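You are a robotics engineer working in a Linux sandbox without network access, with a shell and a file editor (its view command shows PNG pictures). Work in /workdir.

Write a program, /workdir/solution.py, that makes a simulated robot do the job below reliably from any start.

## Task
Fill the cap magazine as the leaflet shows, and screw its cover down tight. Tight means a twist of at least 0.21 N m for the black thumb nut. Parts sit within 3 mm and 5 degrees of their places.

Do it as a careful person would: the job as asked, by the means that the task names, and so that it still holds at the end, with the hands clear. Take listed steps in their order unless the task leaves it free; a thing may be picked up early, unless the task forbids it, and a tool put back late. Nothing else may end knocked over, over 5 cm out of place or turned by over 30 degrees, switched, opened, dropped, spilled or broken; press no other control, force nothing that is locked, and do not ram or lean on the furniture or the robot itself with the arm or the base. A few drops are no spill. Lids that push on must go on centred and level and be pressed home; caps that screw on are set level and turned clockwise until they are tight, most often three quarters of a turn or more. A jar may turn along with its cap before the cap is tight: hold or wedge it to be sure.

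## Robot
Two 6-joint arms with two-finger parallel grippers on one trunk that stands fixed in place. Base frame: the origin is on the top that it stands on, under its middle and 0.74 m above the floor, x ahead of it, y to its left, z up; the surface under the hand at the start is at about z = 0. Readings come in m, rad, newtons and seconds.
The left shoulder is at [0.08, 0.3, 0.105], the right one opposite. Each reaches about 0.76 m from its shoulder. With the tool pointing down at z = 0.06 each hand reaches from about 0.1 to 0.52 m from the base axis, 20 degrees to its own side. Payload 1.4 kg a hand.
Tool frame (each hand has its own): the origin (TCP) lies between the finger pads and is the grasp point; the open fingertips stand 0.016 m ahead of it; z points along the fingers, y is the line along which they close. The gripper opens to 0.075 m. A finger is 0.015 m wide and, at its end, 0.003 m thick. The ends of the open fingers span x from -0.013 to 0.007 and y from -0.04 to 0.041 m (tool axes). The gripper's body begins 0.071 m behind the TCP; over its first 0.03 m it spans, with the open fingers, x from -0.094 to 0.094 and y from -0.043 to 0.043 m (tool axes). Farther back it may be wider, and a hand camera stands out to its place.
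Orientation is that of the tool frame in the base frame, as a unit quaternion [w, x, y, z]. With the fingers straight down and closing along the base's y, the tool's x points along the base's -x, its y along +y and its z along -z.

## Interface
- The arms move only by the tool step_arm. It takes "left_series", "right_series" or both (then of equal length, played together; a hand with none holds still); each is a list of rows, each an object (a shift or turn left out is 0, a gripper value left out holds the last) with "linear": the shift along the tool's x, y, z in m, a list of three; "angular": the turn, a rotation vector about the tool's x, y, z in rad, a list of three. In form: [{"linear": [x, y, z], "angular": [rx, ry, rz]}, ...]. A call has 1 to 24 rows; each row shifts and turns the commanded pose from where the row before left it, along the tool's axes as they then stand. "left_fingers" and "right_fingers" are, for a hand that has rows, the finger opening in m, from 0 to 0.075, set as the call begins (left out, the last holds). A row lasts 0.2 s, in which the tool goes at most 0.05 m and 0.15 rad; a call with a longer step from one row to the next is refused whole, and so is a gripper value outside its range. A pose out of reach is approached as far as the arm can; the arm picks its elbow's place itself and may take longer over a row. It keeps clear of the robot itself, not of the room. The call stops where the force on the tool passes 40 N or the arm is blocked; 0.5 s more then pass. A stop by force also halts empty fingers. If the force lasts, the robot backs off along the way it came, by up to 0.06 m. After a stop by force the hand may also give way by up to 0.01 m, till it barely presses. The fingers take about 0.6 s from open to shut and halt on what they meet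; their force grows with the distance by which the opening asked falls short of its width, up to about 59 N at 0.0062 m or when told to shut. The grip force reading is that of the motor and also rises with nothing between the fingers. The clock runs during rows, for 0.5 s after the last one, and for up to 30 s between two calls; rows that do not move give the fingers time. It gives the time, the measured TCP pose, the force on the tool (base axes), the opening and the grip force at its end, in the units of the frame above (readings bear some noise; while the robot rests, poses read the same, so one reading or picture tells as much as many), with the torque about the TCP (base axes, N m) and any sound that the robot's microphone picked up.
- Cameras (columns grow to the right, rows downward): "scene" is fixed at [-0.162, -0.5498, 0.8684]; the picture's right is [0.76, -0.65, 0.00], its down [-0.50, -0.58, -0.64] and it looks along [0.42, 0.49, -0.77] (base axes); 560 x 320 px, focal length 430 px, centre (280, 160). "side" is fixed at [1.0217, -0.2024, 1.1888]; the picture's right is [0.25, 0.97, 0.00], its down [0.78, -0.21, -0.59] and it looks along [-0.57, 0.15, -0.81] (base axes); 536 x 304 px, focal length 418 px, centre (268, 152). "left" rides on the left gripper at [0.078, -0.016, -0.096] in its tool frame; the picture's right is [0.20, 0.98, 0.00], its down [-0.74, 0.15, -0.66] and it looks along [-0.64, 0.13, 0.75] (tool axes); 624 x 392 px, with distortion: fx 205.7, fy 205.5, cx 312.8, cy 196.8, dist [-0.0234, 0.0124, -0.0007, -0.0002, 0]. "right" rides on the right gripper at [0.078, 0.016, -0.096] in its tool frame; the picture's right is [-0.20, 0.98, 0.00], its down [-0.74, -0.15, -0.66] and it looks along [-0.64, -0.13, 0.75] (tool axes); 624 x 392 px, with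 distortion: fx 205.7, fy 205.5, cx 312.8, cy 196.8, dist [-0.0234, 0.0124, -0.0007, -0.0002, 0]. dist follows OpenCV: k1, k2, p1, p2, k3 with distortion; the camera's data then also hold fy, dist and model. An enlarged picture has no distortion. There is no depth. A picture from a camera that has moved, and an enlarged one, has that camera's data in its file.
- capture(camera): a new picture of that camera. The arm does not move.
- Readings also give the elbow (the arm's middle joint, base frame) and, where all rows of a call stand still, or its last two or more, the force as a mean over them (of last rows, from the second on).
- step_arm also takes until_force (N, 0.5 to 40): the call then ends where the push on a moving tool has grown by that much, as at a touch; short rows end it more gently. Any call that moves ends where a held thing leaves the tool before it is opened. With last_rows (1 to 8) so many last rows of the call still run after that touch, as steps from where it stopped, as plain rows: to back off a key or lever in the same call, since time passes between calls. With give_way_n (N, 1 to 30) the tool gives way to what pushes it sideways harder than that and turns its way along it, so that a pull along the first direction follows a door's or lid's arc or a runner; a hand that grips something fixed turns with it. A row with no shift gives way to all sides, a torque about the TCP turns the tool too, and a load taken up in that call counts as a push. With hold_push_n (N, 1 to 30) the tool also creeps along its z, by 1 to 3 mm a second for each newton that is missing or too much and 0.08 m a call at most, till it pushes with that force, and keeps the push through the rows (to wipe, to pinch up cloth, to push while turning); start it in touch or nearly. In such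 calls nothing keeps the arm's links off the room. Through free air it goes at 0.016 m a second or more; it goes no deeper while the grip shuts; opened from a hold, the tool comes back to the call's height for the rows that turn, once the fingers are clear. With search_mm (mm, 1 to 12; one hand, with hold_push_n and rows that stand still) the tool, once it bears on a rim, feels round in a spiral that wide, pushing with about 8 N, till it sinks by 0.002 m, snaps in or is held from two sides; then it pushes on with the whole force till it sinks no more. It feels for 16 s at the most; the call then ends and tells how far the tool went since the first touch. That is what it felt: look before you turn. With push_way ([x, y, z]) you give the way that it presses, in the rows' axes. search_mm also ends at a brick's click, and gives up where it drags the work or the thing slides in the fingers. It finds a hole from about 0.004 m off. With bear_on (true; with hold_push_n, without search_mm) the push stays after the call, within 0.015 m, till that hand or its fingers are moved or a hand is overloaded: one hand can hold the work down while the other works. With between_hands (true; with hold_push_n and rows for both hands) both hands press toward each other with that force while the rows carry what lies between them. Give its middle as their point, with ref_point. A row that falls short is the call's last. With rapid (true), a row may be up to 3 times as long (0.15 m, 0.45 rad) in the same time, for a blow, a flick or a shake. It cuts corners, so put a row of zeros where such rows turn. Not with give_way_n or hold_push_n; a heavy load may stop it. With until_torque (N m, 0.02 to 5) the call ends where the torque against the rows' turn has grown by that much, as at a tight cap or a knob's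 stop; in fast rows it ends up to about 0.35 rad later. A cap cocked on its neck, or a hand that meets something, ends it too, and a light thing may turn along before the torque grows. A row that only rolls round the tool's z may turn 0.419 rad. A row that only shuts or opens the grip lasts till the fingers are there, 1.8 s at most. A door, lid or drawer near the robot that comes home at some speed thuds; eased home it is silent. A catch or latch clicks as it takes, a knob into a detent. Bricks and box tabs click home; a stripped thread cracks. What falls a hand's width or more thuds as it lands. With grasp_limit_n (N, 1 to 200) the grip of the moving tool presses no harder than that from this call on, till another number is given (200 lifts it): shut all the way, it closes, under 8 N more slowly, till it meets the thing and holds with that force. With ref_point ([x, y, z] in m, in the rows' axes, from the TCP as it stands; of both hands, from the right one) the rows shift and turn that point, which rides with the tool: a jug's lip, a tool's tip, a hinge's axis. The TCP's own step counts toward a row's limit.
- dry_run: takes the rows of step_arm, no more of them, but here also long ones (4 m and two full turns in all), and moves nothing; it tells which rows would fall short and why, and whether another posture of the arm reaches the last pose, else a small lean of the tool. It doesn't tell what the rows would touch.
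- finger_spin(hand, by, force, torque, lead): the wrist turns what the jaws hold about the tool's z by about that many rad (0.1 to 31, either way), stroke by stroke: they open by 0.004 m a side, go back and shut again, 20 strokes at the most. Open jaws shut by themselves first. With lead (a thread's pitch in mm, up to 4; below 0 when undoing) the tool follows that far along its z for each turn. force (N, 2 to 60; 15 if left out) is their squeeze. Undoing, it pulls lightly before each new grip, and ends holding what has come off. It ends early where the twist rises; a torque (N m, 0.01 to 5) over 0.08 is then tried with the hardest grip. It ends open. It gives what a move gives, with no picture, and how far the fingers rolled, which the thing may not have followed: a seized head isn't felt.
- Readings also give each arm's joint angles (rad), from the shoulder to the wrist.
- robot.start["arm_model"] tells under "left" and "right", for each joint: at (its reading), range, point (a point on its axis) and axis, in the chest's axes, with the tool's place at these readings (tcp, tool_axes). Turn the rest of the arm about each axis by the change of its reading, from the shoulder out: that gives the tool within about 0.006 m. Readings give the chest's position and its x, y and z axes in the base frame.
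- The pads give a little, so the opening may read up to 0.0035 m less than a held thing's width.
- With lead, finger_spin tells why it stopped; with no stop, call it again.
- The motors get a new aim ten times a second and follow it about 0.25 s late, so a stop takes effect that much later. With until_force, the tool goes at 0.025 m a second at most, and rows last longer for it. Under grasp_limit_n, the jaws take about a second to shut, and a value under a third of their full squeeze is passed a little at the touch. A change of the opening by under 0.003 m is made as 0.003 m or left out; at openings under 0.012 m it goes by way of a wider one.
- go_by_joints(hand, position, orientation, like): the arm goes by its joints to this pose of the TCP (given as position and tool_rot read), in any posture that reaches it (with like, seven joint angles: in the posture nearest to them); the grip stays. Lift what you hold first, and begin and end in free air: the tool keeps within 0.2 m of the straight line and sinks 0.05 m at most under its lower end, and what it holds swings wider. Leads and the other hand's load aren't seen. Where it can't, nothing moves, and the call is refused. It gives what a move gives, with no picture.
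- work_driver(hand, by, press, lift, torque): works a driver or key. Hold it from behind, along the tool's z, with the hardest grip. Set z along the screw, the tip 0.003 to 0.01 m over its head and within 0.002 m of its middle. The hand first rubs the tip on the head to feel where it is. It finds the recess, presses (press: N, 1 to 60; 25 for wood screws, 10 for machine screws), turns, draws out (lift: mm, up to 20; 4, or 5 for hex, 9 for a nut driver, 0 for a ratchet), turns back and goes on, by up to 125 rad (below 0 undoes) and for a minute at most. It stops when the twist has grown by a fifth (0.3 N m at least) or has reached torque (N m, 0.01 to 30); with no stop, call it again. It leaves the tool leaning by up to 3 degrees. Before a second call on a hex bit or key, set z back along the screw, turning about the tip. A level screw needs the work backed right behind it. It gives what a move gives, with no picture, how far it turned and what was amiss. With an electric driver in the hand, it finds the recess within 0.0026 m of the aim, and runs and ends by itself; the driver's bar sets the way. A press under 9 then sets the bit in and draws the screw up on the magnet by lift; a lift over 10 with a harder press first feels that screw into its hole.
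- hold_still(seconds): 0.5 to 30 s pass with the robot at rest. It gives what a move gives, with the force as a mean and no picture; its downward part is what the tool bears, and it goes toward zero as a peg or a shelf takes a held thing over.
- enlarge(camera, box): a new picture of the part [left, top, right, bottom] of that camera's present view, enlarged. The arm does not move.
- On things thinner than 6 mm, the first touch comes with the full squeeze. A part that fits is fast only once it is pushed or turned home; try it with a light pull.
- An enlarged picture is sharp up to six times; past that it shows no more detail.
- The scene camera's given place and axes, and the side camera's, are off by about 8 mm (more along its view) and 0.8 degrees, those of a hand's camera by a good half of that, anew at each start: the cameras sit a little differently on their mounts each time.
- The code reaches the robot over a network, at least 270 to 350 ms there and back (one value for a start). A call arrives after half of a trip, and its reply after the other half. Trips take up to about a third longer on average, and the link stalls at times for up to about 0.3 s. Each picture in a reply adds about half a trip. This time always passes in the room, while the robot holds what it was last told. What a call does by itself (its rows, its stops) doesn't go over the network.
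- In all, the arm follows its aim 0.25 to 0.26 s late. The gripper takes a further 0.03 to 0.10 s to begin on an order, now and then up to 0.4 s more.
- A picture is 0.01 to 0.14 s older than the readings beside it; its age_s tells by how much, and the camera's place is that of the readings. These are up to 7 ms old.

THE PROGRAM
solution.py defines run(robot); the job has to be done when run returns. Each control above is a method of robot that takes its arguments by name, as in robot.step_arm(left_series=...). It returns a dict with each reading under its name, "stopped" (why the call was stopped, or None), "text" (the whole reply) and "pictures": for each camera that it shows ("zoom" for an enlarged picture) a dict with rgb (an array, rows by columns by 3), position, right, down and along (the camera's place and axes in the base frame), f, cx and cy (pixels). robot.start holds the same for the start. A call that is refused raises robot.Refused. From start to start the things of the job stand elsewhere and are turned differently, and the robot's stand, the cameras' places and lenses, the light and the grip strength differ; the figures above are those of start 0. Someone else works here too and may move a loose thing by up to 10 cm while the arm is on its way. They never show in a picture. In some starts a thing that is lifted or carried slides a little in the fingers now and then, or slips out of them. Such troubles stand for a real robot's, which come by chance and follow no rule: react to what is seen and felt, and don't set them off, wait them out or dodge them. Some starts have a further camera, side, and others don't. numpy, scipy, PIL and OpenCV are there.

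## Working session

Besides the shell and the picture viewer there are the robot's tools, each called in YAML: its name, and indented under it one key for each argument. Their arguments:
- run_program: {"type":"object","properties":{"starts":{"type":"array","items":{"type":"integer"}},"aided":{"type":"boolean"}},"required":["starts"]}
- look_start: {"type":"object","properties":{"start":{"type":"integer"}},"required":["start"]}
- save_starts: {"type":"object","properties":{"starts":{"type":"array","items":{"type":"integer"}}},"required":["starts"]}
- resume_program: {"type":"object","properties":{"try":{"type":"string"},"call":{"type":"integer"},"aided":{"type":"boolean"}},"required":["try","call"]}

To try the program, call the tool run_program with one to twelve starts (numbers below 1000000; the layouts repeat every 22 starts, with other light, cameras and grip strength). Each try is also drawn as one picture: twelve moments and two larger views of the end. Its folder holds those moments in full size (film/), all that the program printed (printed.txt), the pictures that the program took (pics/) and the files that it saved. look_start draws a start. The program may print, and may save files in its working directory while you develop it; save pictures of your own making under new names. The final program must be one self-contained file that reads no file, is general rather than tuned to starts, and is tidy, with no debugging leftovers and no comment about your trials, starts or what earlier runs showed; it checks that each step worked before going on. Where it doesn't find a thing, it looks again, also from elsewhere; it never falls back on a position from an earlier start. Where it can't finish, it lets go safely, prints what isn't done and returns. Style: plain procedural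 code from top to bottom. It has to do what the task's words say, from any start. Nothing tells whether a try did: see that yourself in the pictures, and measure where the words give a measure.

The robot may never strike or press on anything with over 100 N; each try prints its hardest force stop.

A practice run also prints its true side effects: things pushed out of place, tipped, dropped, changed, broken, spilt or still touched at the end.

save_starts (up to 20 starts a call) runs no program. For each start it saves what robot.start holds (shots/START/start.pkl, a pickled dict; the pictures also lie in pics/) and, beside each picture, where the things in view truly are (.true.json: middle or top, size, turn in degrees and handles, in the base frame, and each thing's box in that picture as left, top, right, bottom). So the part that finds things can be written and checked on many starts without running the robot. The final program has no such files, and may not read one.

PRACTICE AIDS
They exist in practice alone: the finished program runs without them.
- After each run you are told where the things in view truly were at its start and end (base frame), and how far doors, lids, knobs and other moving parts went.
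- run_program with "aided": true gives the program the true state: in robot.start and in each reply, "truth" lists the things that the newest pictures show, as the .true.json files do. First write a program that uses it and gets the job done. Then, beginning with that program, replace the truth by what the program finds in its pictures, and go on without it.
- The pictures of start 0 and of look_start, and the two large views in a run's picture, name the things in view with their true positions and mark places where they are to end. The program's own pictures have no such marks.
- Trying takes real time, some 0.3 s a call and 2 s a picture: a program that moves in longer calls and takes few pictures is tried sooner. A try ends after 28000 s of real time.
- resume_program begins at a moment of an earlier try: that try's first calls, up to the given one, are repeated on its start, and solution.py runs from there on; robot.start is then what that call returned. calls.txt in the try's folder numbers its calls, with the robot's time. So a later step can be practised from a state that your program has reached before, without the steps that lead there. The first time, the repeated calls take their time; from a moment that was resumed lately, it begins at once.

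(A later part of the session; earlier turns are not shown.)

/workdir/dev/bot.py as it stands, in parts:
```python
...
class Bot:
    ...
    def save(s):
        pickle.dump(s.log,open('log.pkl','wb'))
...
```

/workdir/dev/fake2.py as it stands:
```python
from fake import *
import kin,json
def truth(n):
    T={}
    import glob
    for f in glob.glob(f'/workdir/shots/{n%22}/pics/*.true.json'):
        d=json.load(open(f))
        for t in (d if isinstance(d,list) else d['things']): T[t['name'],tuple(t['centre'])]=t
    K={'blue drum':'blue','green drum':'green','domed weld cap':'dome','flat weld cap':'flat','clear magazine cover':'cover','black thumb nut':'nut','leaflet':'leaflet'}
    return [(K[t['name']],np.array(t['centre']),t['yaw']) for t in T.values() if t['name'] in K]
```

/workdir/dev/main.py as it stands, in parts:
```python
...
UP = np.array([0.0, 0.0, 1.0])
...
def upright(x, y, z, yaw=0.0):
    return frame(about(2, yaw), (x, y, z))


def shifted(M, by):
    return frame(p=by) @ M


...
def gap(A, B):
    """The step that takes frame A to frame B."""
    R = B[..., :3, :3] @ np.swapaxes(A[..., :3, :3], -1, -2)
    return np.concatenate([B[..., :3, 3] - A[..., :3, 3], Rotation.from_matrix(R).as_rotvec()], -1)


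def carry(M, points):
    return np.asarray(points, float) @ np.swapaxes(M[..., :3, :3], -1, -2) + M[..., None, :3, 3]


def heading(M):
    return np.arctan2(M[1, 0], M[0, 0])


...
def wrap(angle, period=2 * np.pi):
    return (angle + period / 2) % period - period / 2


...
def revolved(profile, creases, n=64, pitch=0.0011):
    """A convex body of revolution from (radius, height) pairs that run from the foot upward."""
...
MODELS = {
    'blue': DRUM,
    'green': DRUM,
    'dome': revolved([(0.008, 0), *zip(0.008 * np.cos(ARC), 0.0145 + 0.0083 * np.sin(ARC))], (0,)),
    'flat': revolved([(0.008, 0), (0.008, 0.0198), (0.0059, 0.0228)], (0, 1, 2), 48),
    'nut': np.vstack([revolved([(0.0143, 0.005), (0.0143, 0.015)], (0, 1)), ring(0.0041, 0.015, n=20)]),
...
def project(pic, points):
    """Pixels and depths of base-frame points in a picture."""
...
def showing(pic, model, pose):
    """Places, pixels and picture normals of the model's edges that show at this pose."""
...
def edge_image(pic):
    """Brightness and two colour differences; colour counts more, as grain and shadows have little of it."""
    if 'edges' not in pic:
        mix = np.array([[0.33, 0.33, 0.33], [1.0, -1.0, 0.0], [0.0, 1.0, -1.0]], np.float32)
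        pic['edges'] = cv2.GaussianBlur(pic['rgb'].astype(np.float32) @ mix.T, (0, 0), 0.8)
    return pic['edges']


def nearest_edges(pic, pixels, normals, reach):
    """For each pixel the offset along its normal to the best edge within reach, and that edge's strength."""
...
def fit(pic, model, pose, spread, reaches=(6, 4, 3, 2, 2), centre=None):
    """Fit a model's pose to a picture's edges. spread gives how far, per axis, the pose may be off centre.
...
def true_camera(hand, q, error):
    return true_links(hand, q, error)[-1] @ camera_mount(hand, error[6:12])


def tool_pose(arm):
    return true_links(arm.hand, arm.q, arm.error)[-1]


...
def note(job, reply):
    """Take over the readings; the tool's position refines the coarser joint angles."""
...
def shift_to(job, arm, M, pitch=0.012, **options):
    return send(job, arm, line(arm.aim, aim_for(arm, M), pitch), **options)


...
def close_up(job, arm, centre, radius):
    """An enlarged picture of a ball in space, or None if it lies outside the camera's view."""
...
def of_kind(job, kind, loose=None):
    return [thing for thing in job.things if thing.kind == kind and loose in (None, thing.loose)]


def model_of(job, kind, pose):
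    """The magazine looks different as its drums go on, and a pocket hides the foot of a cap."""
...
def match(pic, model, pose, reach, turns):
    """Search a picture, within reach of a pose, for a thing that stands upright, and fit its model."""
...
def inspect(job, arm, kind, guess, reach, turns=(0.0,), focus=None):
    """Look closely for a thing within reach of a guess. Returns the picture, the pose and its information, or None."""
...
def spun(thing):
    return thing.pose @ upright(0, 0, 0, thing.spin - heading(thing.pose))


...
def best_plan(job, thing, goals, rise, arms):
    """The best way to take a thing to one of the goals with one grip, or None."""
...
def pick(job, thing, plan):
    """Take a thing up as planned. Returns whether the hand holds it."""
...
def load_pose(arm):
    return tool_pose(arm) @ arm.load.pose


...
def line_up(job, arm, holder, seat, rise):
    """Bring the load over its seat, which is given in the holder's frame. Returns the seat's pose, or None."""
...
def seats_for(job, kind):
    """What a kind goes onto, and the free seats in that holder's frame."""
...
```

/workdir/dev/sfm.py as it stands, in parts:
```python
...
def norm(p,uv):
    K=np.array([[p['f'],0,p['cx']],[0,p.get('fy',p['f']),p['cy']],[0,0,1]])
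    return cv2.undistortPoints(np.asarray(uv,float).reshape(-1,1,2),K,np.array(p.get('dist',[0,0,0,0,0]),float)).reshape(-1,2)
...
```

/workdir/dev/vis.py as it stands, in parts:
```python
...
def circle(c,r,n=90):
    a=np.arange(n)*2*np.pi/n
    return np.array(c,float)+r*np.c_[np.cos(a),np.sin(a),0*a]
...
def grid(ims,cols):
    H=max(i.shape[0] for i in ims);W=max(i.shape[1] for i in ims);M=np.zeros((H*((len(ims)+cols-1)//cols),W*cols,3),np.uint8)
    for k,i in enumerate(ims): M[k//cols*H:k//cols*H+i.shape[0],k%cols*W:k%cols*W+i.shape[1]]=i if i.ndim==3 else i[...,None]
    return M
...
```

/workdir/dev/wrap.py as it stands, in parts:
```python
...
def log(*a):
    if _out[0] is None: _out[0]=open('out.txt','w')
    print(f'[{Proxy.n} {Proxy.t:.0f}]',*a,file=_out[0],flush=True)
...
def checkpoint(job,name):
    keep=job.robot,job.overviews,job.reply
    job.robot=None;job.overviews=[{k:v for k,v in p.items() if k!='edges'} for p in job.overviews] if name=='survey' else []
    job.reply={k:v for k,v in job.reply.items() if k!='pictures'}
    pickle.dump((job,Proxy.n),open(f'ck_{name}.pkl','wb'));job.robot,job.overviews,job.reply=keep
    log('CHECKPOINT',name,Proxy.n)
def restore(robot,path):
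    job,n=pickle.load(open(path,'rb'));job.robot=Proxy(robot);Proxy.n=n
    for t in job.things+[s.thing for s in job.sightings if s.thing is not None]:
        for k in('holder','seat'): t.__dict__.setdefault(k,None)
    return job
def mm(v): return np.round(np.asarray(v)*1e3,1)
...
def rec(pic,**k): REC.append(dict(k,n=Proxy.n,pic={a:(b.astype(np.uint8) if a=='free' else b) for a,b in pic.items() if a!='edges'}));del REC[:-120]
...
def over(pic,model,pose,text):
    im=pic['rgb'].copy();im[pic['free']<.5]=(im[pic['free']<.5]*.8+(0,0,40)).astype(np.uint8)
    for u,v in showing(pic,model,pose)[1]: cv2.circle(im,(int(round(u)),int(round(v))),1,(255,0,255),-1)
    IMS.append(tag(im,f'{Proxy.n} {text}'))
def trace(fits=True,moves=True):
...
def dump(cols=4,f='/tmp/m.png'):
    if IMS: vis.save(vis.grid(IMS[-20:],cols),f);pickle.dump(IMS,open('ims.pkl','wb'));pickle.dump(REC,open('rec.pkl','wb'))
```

View /tmp/m.png

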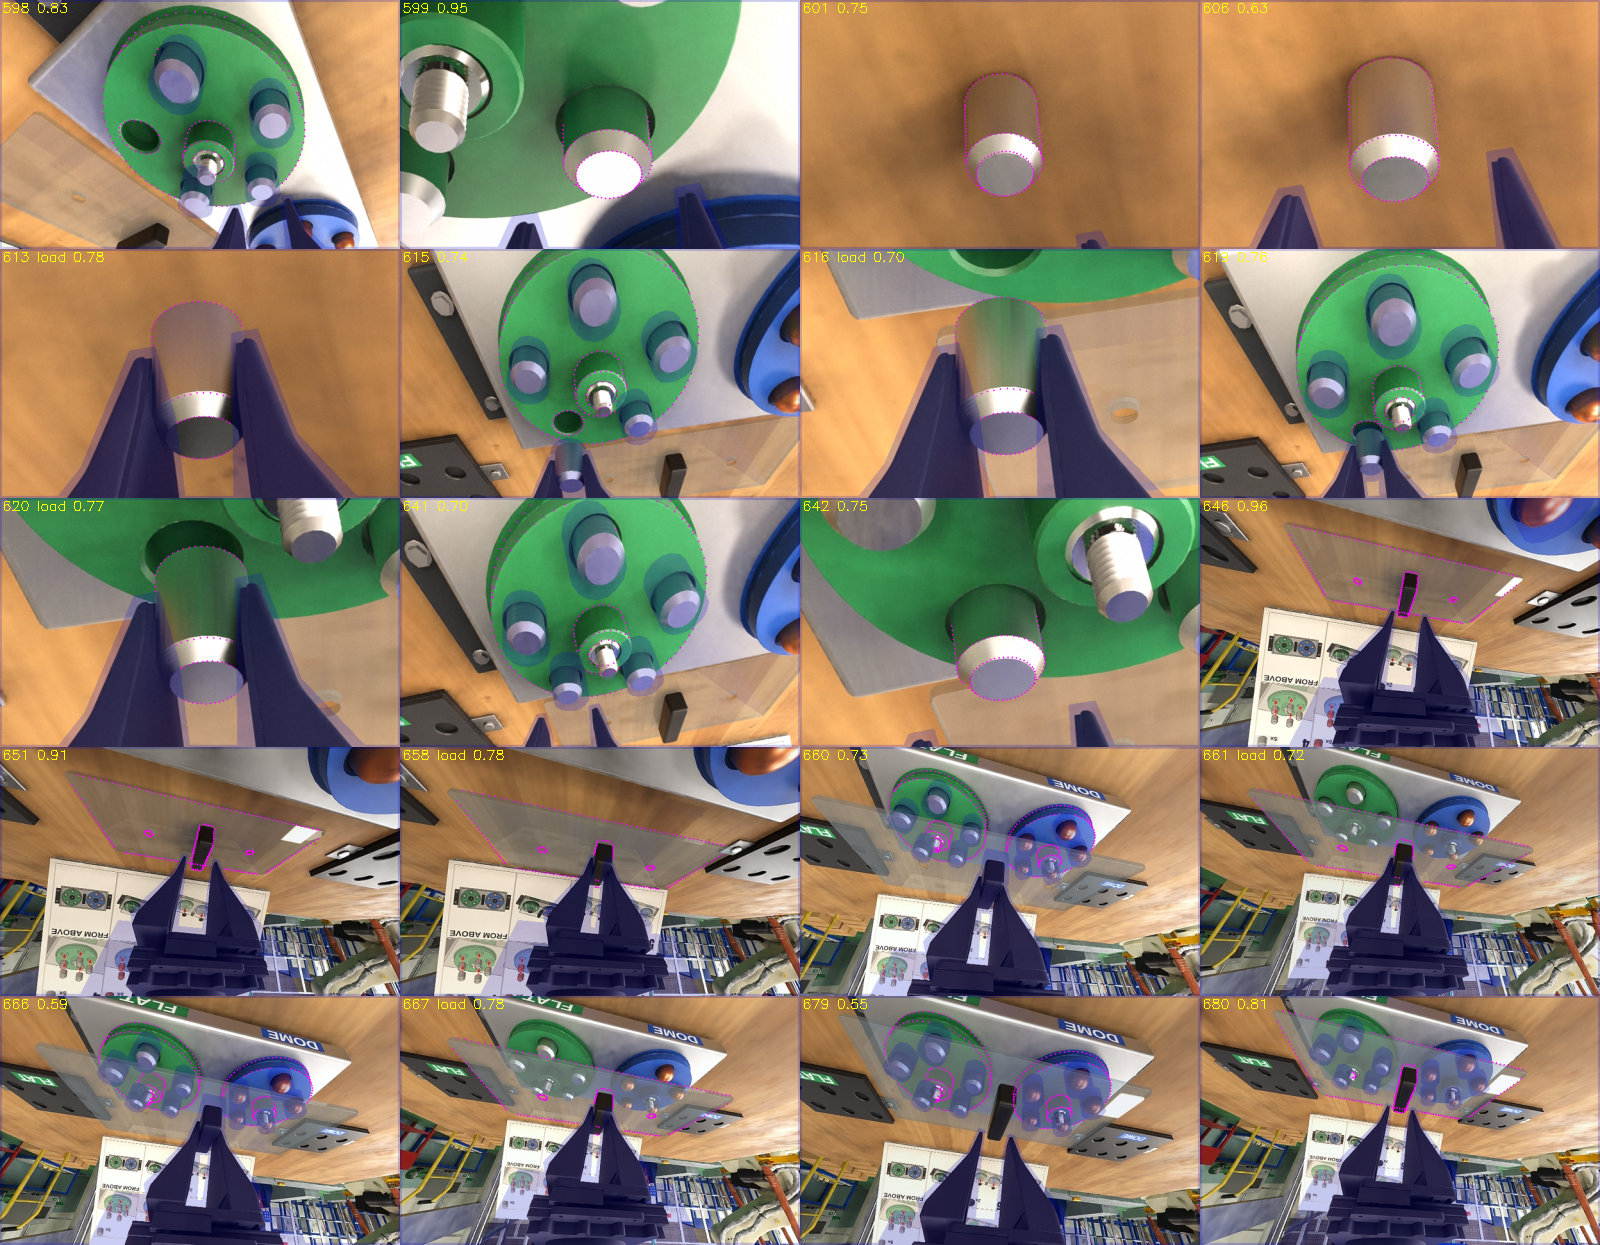

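```bash
cd /workdir && cat > solution.py <<'EOF'
import sys;sys.path.insert(0,'/workdir/dev')
import wrap;wrap.trace()
from wrap import *
def text(job): return ' | '.join(l for l in job.reply['text'].split('\n') if not re.match(r'left_|chest|right_(el|pos|tool)',l))
def run(robot):
  job=restore(robot,f'/workdir/runs/016_start0/ck_12.pkl')
  try:
    kind='nut';main.TILTS=[0.0]
    t=of_kind(job,kind,True)[0];holder,seats=seats_for(job,kind)
    plan=best_plan(job,t,spun(holder)@seats,.025,job.arms);seat=inv(spun(holder))@plan.goal;arm=plan.arm
    if not pick(job,t,plan): return
    goal=line_up(job,arm,holder,seat,plan.rise);log('q',arm.q)
    job.goal=goal;job.seat=seat;checkpoint(job,'lined')
    for k in range(3):
        shift_to(job,arm,shifted(tool_pose(arm),-.004*UP));log('h',mm(gap(goal,load_pose(arm))))
    checkpoint(job,'down')
    for k in range(3):
        note(job,job.robot.finger_spin(hand=arm.hand,by=6.3,force=20,torque=0.3,lead=1.25));log(text(job));log('h',mm(gap(goal,load_pose(arm))))
        f=inspect(job,arm,'nut',goal,.006) if False else None
        p=close_up(job,arm,goal[:3,3]+.01*UP,.03);over(p,MODELS['nut'],goal,'after spin')
  finally: dump()
EOF
```

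```text
(no output)
```

resume_program:
  try: "016_start0"
  call: 680

```text
start 0: the program crashed; ended at 840 s after 17 calls; force stops 0; side effects: cm nut is still touched; picture: runs/017_start0/film.png
truly, at the start (base frame, m): blue drum middle [0.191, 0.221, 0.015], turned 70.0 degrees; domed weld cap middle [0.518, 0.323, 0.011], turned 180.0 degrees; domed weld cap middle [0.525, 0.225, 0.011], turned -154.0 degrees; domed weld cap middle [0.198, 0.128, 0.011], turned 166.0 degrees; domed weld cap middle [0.361, 0.38, 0.011], turned -142.0 degrees; domed weld cap middle [0.528, 0.076, 0.011], turned -11.0 degrees; green drum middle [0.135, -0.068, 0.015], turned -99.0 degrees; flat weld cap middle [0.286, -0.199, 0.011], turned 97.0 degrees; flat weld cap middle [0.377, -0.412, 0.011], turned -137.0 degrees; flat weld cap middle [0.524, -0.354, 0.011], turned 76.0 degrees; flat weld cap middle [0.149, -0.183, 0.011], turned -4.0 degrees; clear magazine cover middle [0.443, 0.005, 0.013], turned -89.0 degrees; black thumb nut middle [0.237, -0.383, 0.008], turned 175.0 degrees; black thumb nut middle [0.291, -0.269, 0.008], turned 102.0 degrees; leaflet middle [0.654, -0.025, 0.133], turned -90.0 degrees
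truly, at the end (base frame, m): blue drum middle [0.3, 0.062, 0.045], turned 54.0 degrees; domed weld cap middle [0.327, 0.042, 0.046], turned 161.0 degrees; domed weld cap middle [0.327, 0.082, 0.046], turned 164.0 degrees; green drum middle [0.3, -0.062, 0.045], turned -163.0 degrees; flat weld cap middle [0.266, -0.061, 0.046], turned 89.0 degrees; flat weld cap middle [0.29, -0.03, 0.046], turned -49.0 degrees; flat weld cap middle [0.327, -0.083, 0.046], turned 87.0 degrees; flat weld cap middle [0.289, -0.094, 0.046], turned 26.0 degrees; flat weld cap middle [0.328, -0.043, 0.046], turned 17.0 degrees; clear magazine cover middle [0.301, 0.0, 0.074], turned -90.0 degrees; black thumb nut middle [0.237, -0.383, 0.008], turned 175.0 degrees; black thumb nut middle [0.3, -0.061, 0.092], turned -131.0 degrees; leaflet middle [0.654, -0.025, 0.133], turned -90.0 degrees
Traceback (most recent call last):
  File "solution.py", line 15, in run
    shift_to(job,arm,shifted(tool_pose(arm),-.004*UP));log('h',mm(gap(goal,load_pose(arm))))
                                                                  ~~~^^^^^^^^^^^^^^^^^^^^^
  File "/workdir/dev/main.py", line 64, in gap
    R = B[..., :3, :3] @ np.swapaxes(A[..., :3, :3], -1, -2)
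                                     ~^^^^^^^^^^^^^
TypeError: 'NoneType' object is not subscriptable
```

```bash
cd /workdir && cut -c1-200 runs/017_start0/out.txt
```

```text
[680 0] plan nut [ 0.305 -0.263] ('right', 0.51, 0)
[683 821]   match share 0.64 d [-3.4  0.4  2.6  2.9 16.   1.9]
[684 822]     shift True [-0.3 -1.3  1.6  8.5 -4.4 -2. ] F [-1.6, -0.1, 1.2]
[685 824]     shift True [-0.4 -0.1  0.7 -4.2 -4.2 -1.5] F [0.4, 0.3, 0.0]
[686 824]   match share 0.58 d [ 0.9 -0.6 -0.1 -0.9 -3.8  2.6]
[687 826]     shift True [-0.8 -1.3 -2.2 -5.3  6.2 -2.9] F [1.9, -0.1, 0.1]
[688 827]     shift True [ 1.3 -0.9  1.2  0.7 -0.7 -1. ] F [-3.8, -0.8, 0.5]
[689 828]     shift True [ 1.2 -0.2  0.9 -1.  -2.1  3.2] F [-1.7, 0.5, -0.5]
[690 829]     shift True [ 0.2  0.5  1.1 -1.1 -2.1  4.1] F [-2.0, 0.6, -0.6]
[692 832]     shift True [-1.7 -0.   3.3  4.6 -5.2  1.8] F [0.1, 0.6, -2.7]
[693 832]   load nut ok=True share 0.62 p [-0.2 -0.  20.8] up [ 0.004  0.001 -1.   ] open 28.8
[693 832] pick nut True open 28.8
[695 838]   match share 0.35 d [  1.4  -1.8 -10.7 -16.6  13.3  13. ]
[696 838]   load nut ok=True share 0.57 p [-0.5 -0.1 21.2] up [ 0.007  0.003 -1.   ] open 28.8
[696 838] line_up None
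[696 838] q [ 0.892  0.283  1.568  1.342 -0.04   1.473]
[696 838] CHECKPOINT lined 696
[697 839]     shift True [-0.6 -0.7 -1.7 -1.8  1.6 -2.3] F [0.0, -0.4, 0.7]
```

View /tmp/m.png

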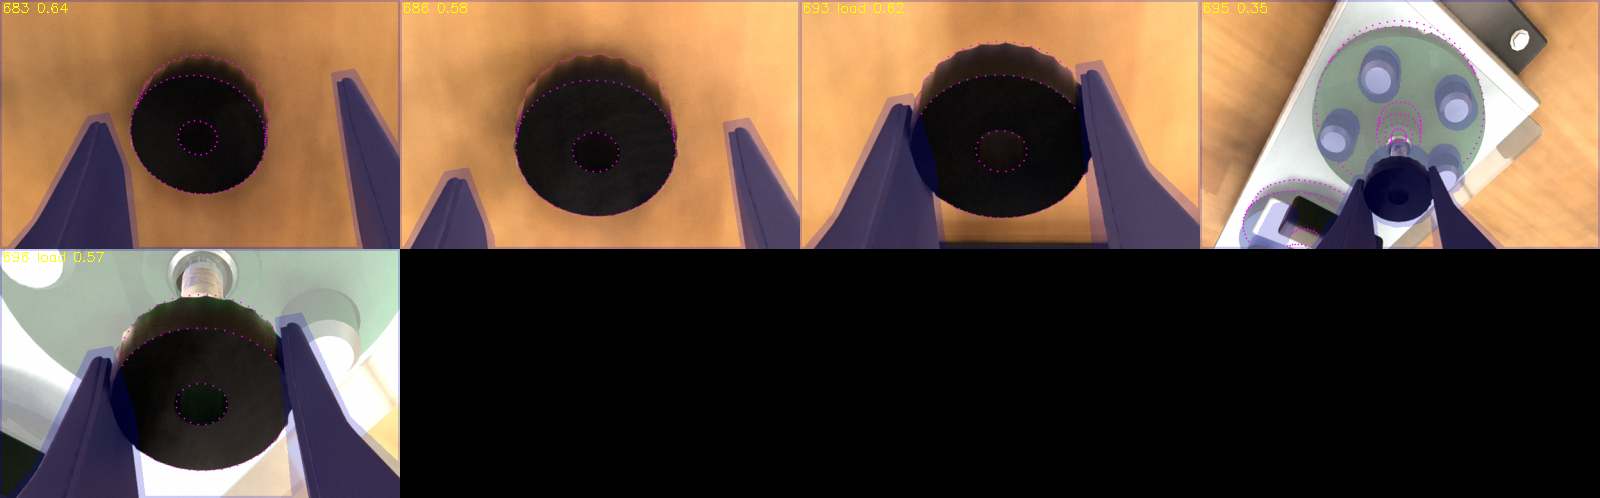

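```bash
cd /workdir && export OMP_NUM_THREADS=1 && cat > /tmp/a.py <<'EOF'
import sys;sys.path.insert(0,'/workdir/dev')
from wrap import *
import wrap
R=pickle.load(open('runs/017_start0/rec.pkl','rb'));job,_=pickle.load(open('runs/017_start0/ck_lined.pkl','rb'))
r=[r for r in R if r['kind']=='magazine'][0];p=r['pic'];p['free']=p['free'].astype(np.float32)
M=model_of(job,'magazine',r['guess'])
ims=[p['rgb']]
def ov(pose):
    im=p['rgb'].copy()
    for u,v in showing(p,M,pose)[1]: cv2.circle(im,(int(round(u)),int(round(v))),1,(255,0,255),-1)
    return im
ims.append(ov(r['guess']))
f=fit(p,M,r['guess'],[0.02, 0.02, .005, .03, .03, 0.03], (8, 6, 4, 3, 2, 2));print(f[2],mm(gap(r['guess'],f[0])));ims.append(ov(f[0]))
e=edge_image(p);g=np.sqrt(sum(cv2.Sobel(e,-1,k,1-k)**2 for k in(0,1)).sum(2))/8/(e[...,0]+40)
ims.append(np.clip(g*255/.05,0,255).astype(np.uint8))
vis.save(vis.grid(ims,2))
EOF
timeout 100 python3 /tmp/a.py
```

```text
0.49230769230769234 [  0.7   0.4  -1.6 -14.5 -13.2   9.3]
```

View /tmp/m.png

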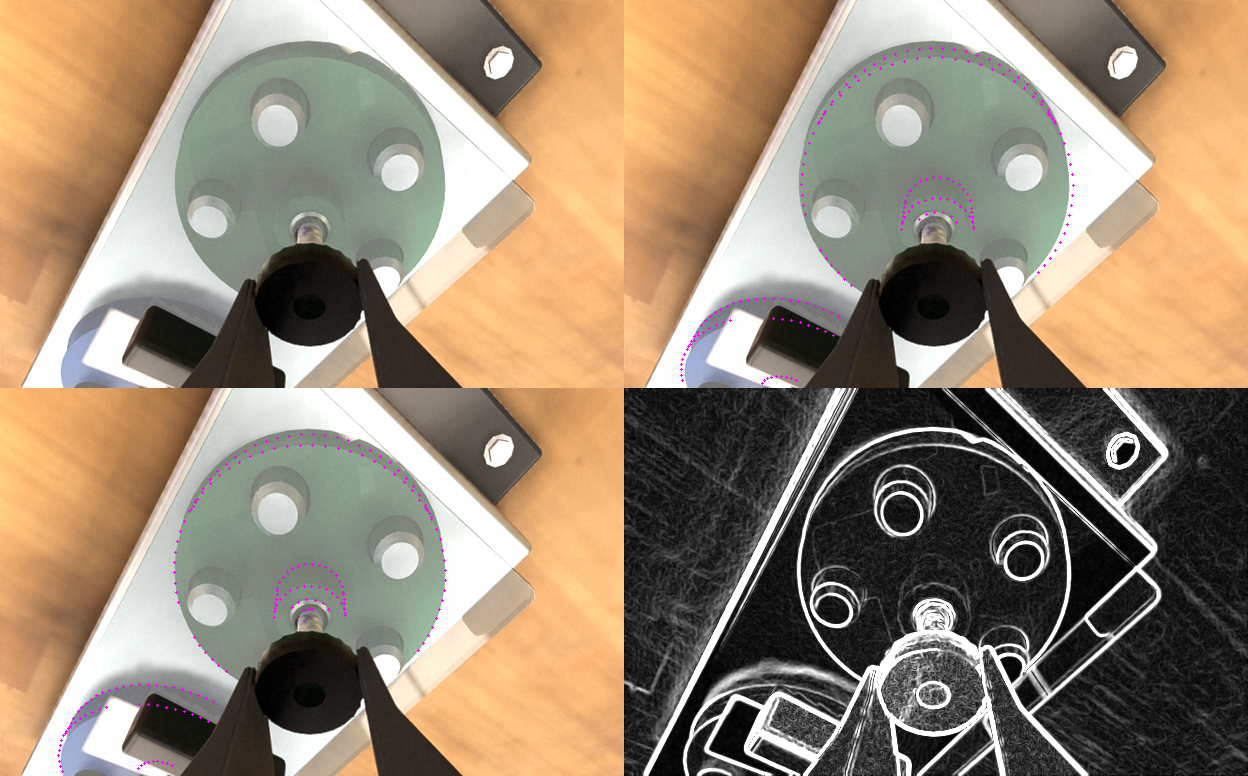

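```bash
cd /workdir && export OMP_NUM_THREADS=1 && grep -A12 '"flat weld cap"' shots/0/pics/*left.true.json shots/0/pics/*scene.true.json | tr -d ' \n' | cut -c1-400; echo; python3 -c "
import json,glob
S={}
for f in glob.glob('shots/*/pics/*.true.json'):
    d=json.load(open(f))
    for t in (d if isinstance(d,list) else d['things']): S.setdefault(t['name'],set()).add((tuple(t['size']),t['centre'][2]))
for k,v in S.items(): print(k,list(v)[:4])"
cat > /tmp/a.py <<'EOF'
import sys;sys.path.insert(0,'/workdir/dev')
from wrap import *
from scipy.optimize import minimize
R=pickle.load(open('runs/016_start0/rec.pkl','rb'))
rs=[r for r in R if r['kind']=='flat' and (r['what']=='load' or r['guess'][2,3]<.01)]
for r in rs: r['pic']['free']=r['pic']['free'].astype(np.float32)
def resid(pic,model,pose):
    pl,px,n=showing(pic,model,pose);o,s=nearest_edges(pic,px,n,6);return pl,o,s,n,px
for r in rs:
    M=MODELS['flat']
    pose=r['pose'] if r['what']=='load' else fit(r['pic'],M,upright(*r['pose'][:3,3]),[.02,.02,.005,.003,.003,.01])[0]
    pl,o,s,n,px=resid(r['pic'],M,pose);c=project(r['pic'],carry(pose,pl*(0,0,1)))[0];sg=np.sign(np.sum((px-c)*n,1));o=o*sg
    eye=carry(inv(pose),[r['pic']['pose'][:3,3]])[0];near=pl[:,:2]@eye[:2]>0
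    out=[]
    for name,m in(('foot',pl[:,2]<1e-5),('side',(pl[:,2]>1e-5)&(pl[:,2]<.0197)),('crease',abs(pl[:,2]-.0198)<1e-5),('topN',(pl[:,2]>.0227)&near),('topF',(pl[:,2]>.0227)&~near)):
        m=m&(s>.03);out.append(f'{name} {np.median(o[m]) if m.any() else 9:.1f}({np.median(s[m]) if m.any() else 0:.2f})')
    print(r['n'],r['what'],round(r['pic']['f']/norm(eye)/1e3,1),'px/mm',*out,mm(gap(r['guess'],pose)))
ims=[]
for r in [rs[1],rs[-1]]:
    im=cv2.resize(r['pic']['rgb'],None,fx=2.5,fy=2.5,interpolation=cv2.INTER_CUBIC)
    for u,v in showing(r['pic'],MODELS['flat'],r['pose'])[1]: cv2.circle(im,(int(round(u*2.5+.75)),int(round(v*2.5+.75))),1,(255,0,255),-1)
    ims.append(im[100:900,450:1100])
vis.save(vis.grid(ims,2))
EOF
timeout 100 python3 /tmp/a.py
```

```text
shots/0/pics/000_left.true.json:{"time_s":0.0,"things":[{"name":"bluedrum","centre":[0.191,0.221,0.015],"size":[0.096,0.096,0.03],"yaw":70.0,"tilt":0,"foot_top_z":[0.0,0.03]},{"name":"domedweldcap","centre":[0.518,0.323,0.011],"size":[0.016,0.016,0.023],"yaw":180.0,"tilt":0,"foot_top_z":[0.0,0.023],"box":[307,203,319,220]},{"name":"domedweldcap","centre":[0.525,0.225,0.011],"size":[0.016,0.016,0.0

blue drum [((0.096, 0.096, 0.03), 0.015)]
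domed weld cap [((0.016, 0.016, 0.023), 0.011)]
green drum [((0.096, 0.096, 0.03), 0.015)]
flat weld cap [((0.016, 0.016, 0.023), 0.011)]
clear magazine cover [((0.23, 0.104, 0.026), 0.013)]
black thumb nut [((0.03, 0.03, 0.015), 0.008)]
leaflet [((0.42, 0.193, 0.265), 0.133)]
538 match 6.4 px/mm foot -0.2(0.15) side 1.1(0.07) crease 1.8(0.23) topN 0.1(0.27) topF 0.0(0.31) [  2.1   0.6  -1.9   0.6  -2.1 -10. ]
541 match 7.7 px/mm foot -0.1(0.22) side 1.6(0.08) crease 2.3(0.24) topN 0.1(0.35) topF -0.0(0.33) [ 0.3  0.3 -0.1  0.2  0.6 -9.4]
547 load 8.6 px/mm foot 0.2(0.20) side 1.8(0.17) crease 2.7(0.33) topN 0.1(0.36) topF -0.0(0.38) [-0.  -0.6 -0.3  0.2 -0.3  3.4]
550 load 8.6 px/mm foot -0.0(0.24) side 0.6(0.17) crease 2.7(0.27) topN 0.0(0.34) topF -0.0(0.32) [  0.1  -0.1  -0.1   4.2  -1.2 -11.4]
554 load 8.6 px/mm foot 0.1(0.41) side 0.7(0.16) crease 2.6(0.39) topN 0.1(0.28) topF -0.1(0.14) [ 0.1  0.  -0.1  2.   1.5  9.6]
570 match 6.4 px/mm foot 0.1(0.17) side 1.5(0.12) crease 1.8(0.24) topN -0.0(0.27) topF -0.0(0.19) [ 2.9  0.7 -2.9  1.3 -0.4 59.1]
574 match 7.7 px/mm foot 0.0(0.21) side 1.9(0.12) crease 2.3(0.25) topN 0.1(0.34) topF -0.1(0.20) [ 1.  -0.7 -0.7  0.4  4.3 58.1]
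581 load 8.5 px/mm foot 0.1(0.19) side 2.6(0.11) crease 3.0(0.33) topN -0.0(0.50) topF -0.0(0.32) [-0.9 -0.5  0.   0.1  1.5 -1.1]
584 load 8.5 px/mm foot 0.1(0.33) side 1.2(0.51) crease 2.3(0.14) topN 0.0(0.48) topF 0.0(0.75) [  0.2  -0.1  -0.4   3.3  -7.9 -23.9]
590 load 8.5 px/mm foot 0.1(0.38) side 1.0(0.40) crease 2.4(0.29) topN 0.0(0.46) topF -0.0(0.44) [ 0.1  0.  -0.1  1.5  0.6  3.5]
601 match 6.5 px/mm foot -0.9(0.11) side 1.4(0.10) crease 1.5(0.22) topN 0.1(0.16) topF -0.0(0.21) [ 2.2  0.4 -1.   1.2 -1.3 80.2]
606 match 7.8 px/mm foot -0.5(0.16) side 1.5(0.10) crease 2.2(0.21) topN 0.1(0.28) topF -0.0(0.18) [ 0.9 -0.5 -0.3  0.5  5.1 76.6]
613 load 8.7 px/mm foot 0.2(0.16) side 1.8(0.09) crease 3.0(0.34) topN 0.0(0.46) topF 0.0(0.31) [-0.3 -0.6 -0.1  0.4 -1.5 -5.1]
616 load 8.7 px/mm foot 0.4(0.26) side 1.4(0.14) crease 3.0(0.34) topN 0.1(0.41) topF 0.0(0.27) [ -0.1  -0.1   0.2   1.    1.1 -10.9]
620 load 8.7 px/mm foot 0.1(0.38) side 0.8(0.15) crease 3.0(0.49) topN -0.0(0.39) topF -0.0(0.15) [ 0.1 -0.  -0.1  1.3  0.3 -3.5]
```

View /tmp/m.png

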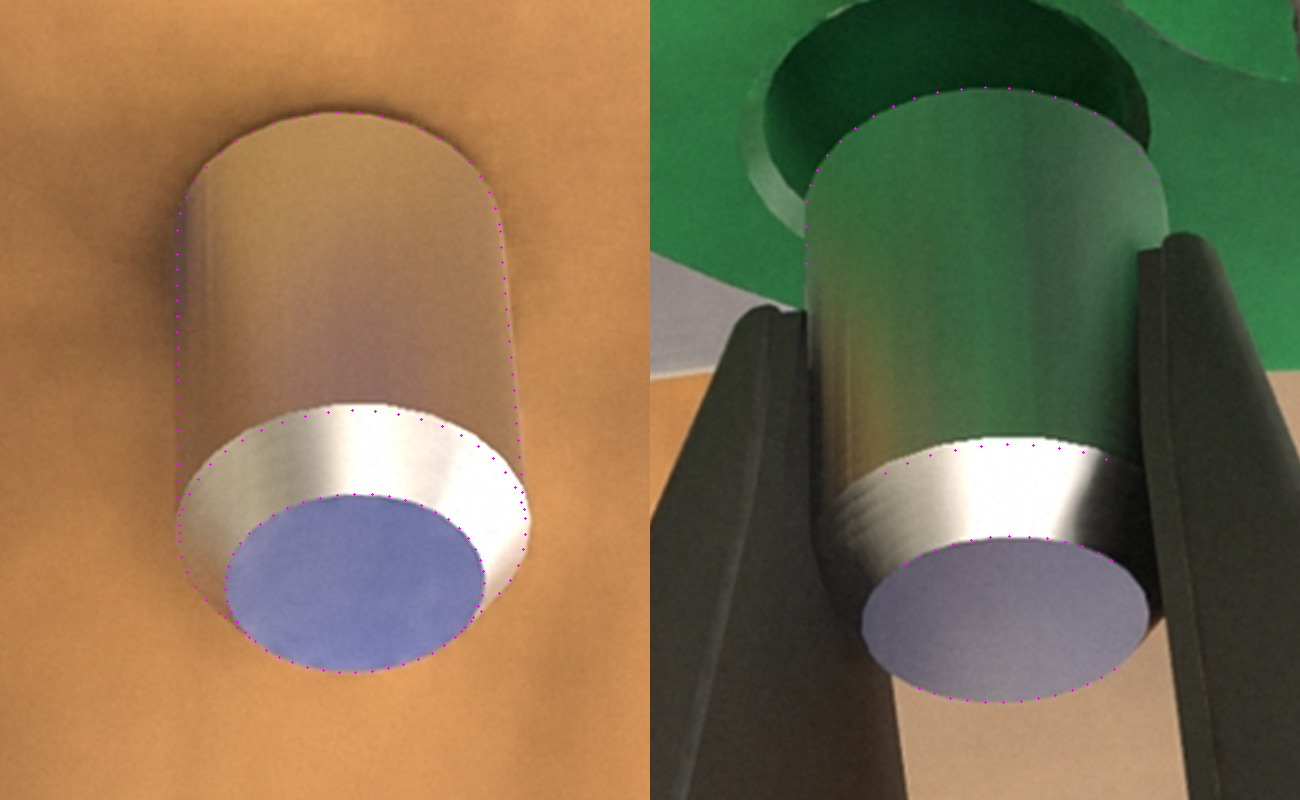

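```bash
cd /workdir && export OMP_NUM_THREADS=1 && cat > /tmp/a.py <<'EOF'
import sys;sys.path.insert(0,'/workdir/dev')
from wrap import *
from scipy.optimize import minimize
R=pickle.load(open('runs/016_start0/rec.pkl','rb'))
rs=[r for r in R if r['kind']=='flat' and (r['what']=='load' or r['guess'][2,3]<.01)]
for r in rs: r['pic']['free']=r['pic']['free'].astype(np.float32)
def cost(p,show=False):
    M=revolved([(0.008,0),(0.008,p[0]*1e-3),(p[1]*1e-3,p[2]*1e-3)],(0,1,2),48);c=0
    for r in rs:
        g=r['pose'] if r['what']=='load' else upright(*r['guess'][:3,3])
        pose,_,sh=fit(r['pic'],M,r['pose'],[.02,.02,.02,.03,.03,.01] if r['what']=='load' else [.02,.02,.02,.004,.004,.01],(4,3,2),g@upright(0,0,0,heading(r['pose'])) if r['what']!='load' else g)
        pl,px,n=showing(r['pic'],M,pose);o,s=nearest_edges(r['pic'],px,n,4);w=np.clip((s-.025)/.08,0,1)
        c+=np.sum(w*o*o/(1+o*o))/w.sum()
        if show: print(r['n'],r['what'],round(sh,2),mm(gap(r['guess'],pose)),pose[:3,2])
    return c/len(rs)
o=minimize(cost,[19.1,5.76,22.3],method='Nelder-Mead',options=dict(xatol=.02,fatol=.001,initial_simplex=np.array([19.1,5.76,22.3])+np.vstack([[0,0,0],np.diag([.2,.08,.2])])));print(o.x,o.fun,cost([19.8,5.9,22.8]));cost(o.x,True)
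for f in [f'runs/011_start{s}/ck_survey.pkl' for s in(3,8,10)]+['runs/016_start0/ck_12.pkl']:
    job,_=pickle.load(open(f,'rb'));D={}
    for a in job.arms:
        for s in job.sightings:
            if s.hand==a.hand and s.thing is not None:
                d=norm(s.seen[:3,3]);D.setdefault(s.thing.kind,[]).append(d/norm(s.thing.pose[:3,3]-true_camera(a.hand,s.q,a.error)[:3,3])-1)
    print({k:float(np.round(np.median(v)*100,1)) for k,v in sorted(D.items())})
EOF
timeout 500 python3 /tmp/a.py
```

```text
[18.759  5.788 21.909] 0.05781051440400385 0.30094497279267185
538 match 0.93 [-0.2  0.1  1.5 -0.2 -0.5 -0.2] [-0.001  0.     1.   ]
541 match 0.98 [-2.1 -0.1  2.9 -1.   3.2 -2.4] [0.001 0.    1.   ]
547 load 1.0 [ 1.8 -0.1 -3.7 -0.1  5.6  2.8] [-0.282  0.002 -0.959]
550 load 0.98 [  1.8   0.5  -3.4  -3.6   4.1 -12. ] [-0.28   0.002 -0.96 ]
554 load 0.95 [ 1.9  0.7 -3.5 -6.6  6.6  9.6] [-0.281  0.    -0.96 ]
570 match 0.93 [ 0.6  1.7  0.5  3.9  1.5 -2.1] [ 0.001 -0.004  1.   ]
574 match 0.97 [-1.3  0.4  2.4  2.7  5.7 -3.1] [ 0.001 -0.003  1.   ]
581 load 1.0 [ 1.  -0.1 -3.4  3.2  5.3 -0.6] [-0.276  0.001 -0.961]
584 load 1.0 [  2.    0.5  -3.8  -3.2  -1.8 -24.4] [-0.27   0.002 -0.963]
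590 load 0.98 [ 1.9  0.6 -3.5 -4.4  6.7  3.9] [-0.271  0.003 -0.963]
601 match 0.95 [ 0.3  0.9  2.   1.  -1.9  3.4] [-0.002 -0.001  1.   ]
606 match 0.97 [-1.4  0.2  2.6  2.2  4.8 -0.2] [-0.002 -0.001  1.   ]
613 load 1.0 [ 1.5 -0.1 -3.5 -0.5  2.9 -5.2] [-0.274  0.    -0.962]
616 load 0.98 [  1.7   0.5  -3.2  -3.3   4.3 -10.7] [-0.274  0.001 -0.962]
620 load 1.0 [ 1.9  0.6 -3.5 -6.5  3.9 -3.4] [-0.274 -0.    -0.962]
{'blue': -0.3, 'cover': -0.1, 'dome': 0.2, 'flat': 0.5, 'green': -0.2, 'magazine': -0.1, 'nut': -0.7}
{'blue': -0.3, 'cover': -0.1, 'dome': 0.1, 'flat': -1.1, 'green': -0.0, 'magazine': -0.1, 'nut': -0.1}
{'blue': -0.1, 'cover': -0.1, 'dome': 0.0, 'flat': -0.5, 'green': 0.1, 'magazine': 0.0, 'nut': -0.5}
{'blue': -0.0, 'cover': -0.4, 'dome': -0.1, 'flat': -0.1, 'green': -0.0, 'magazine': -0.1, 'nut': 0.1}
```

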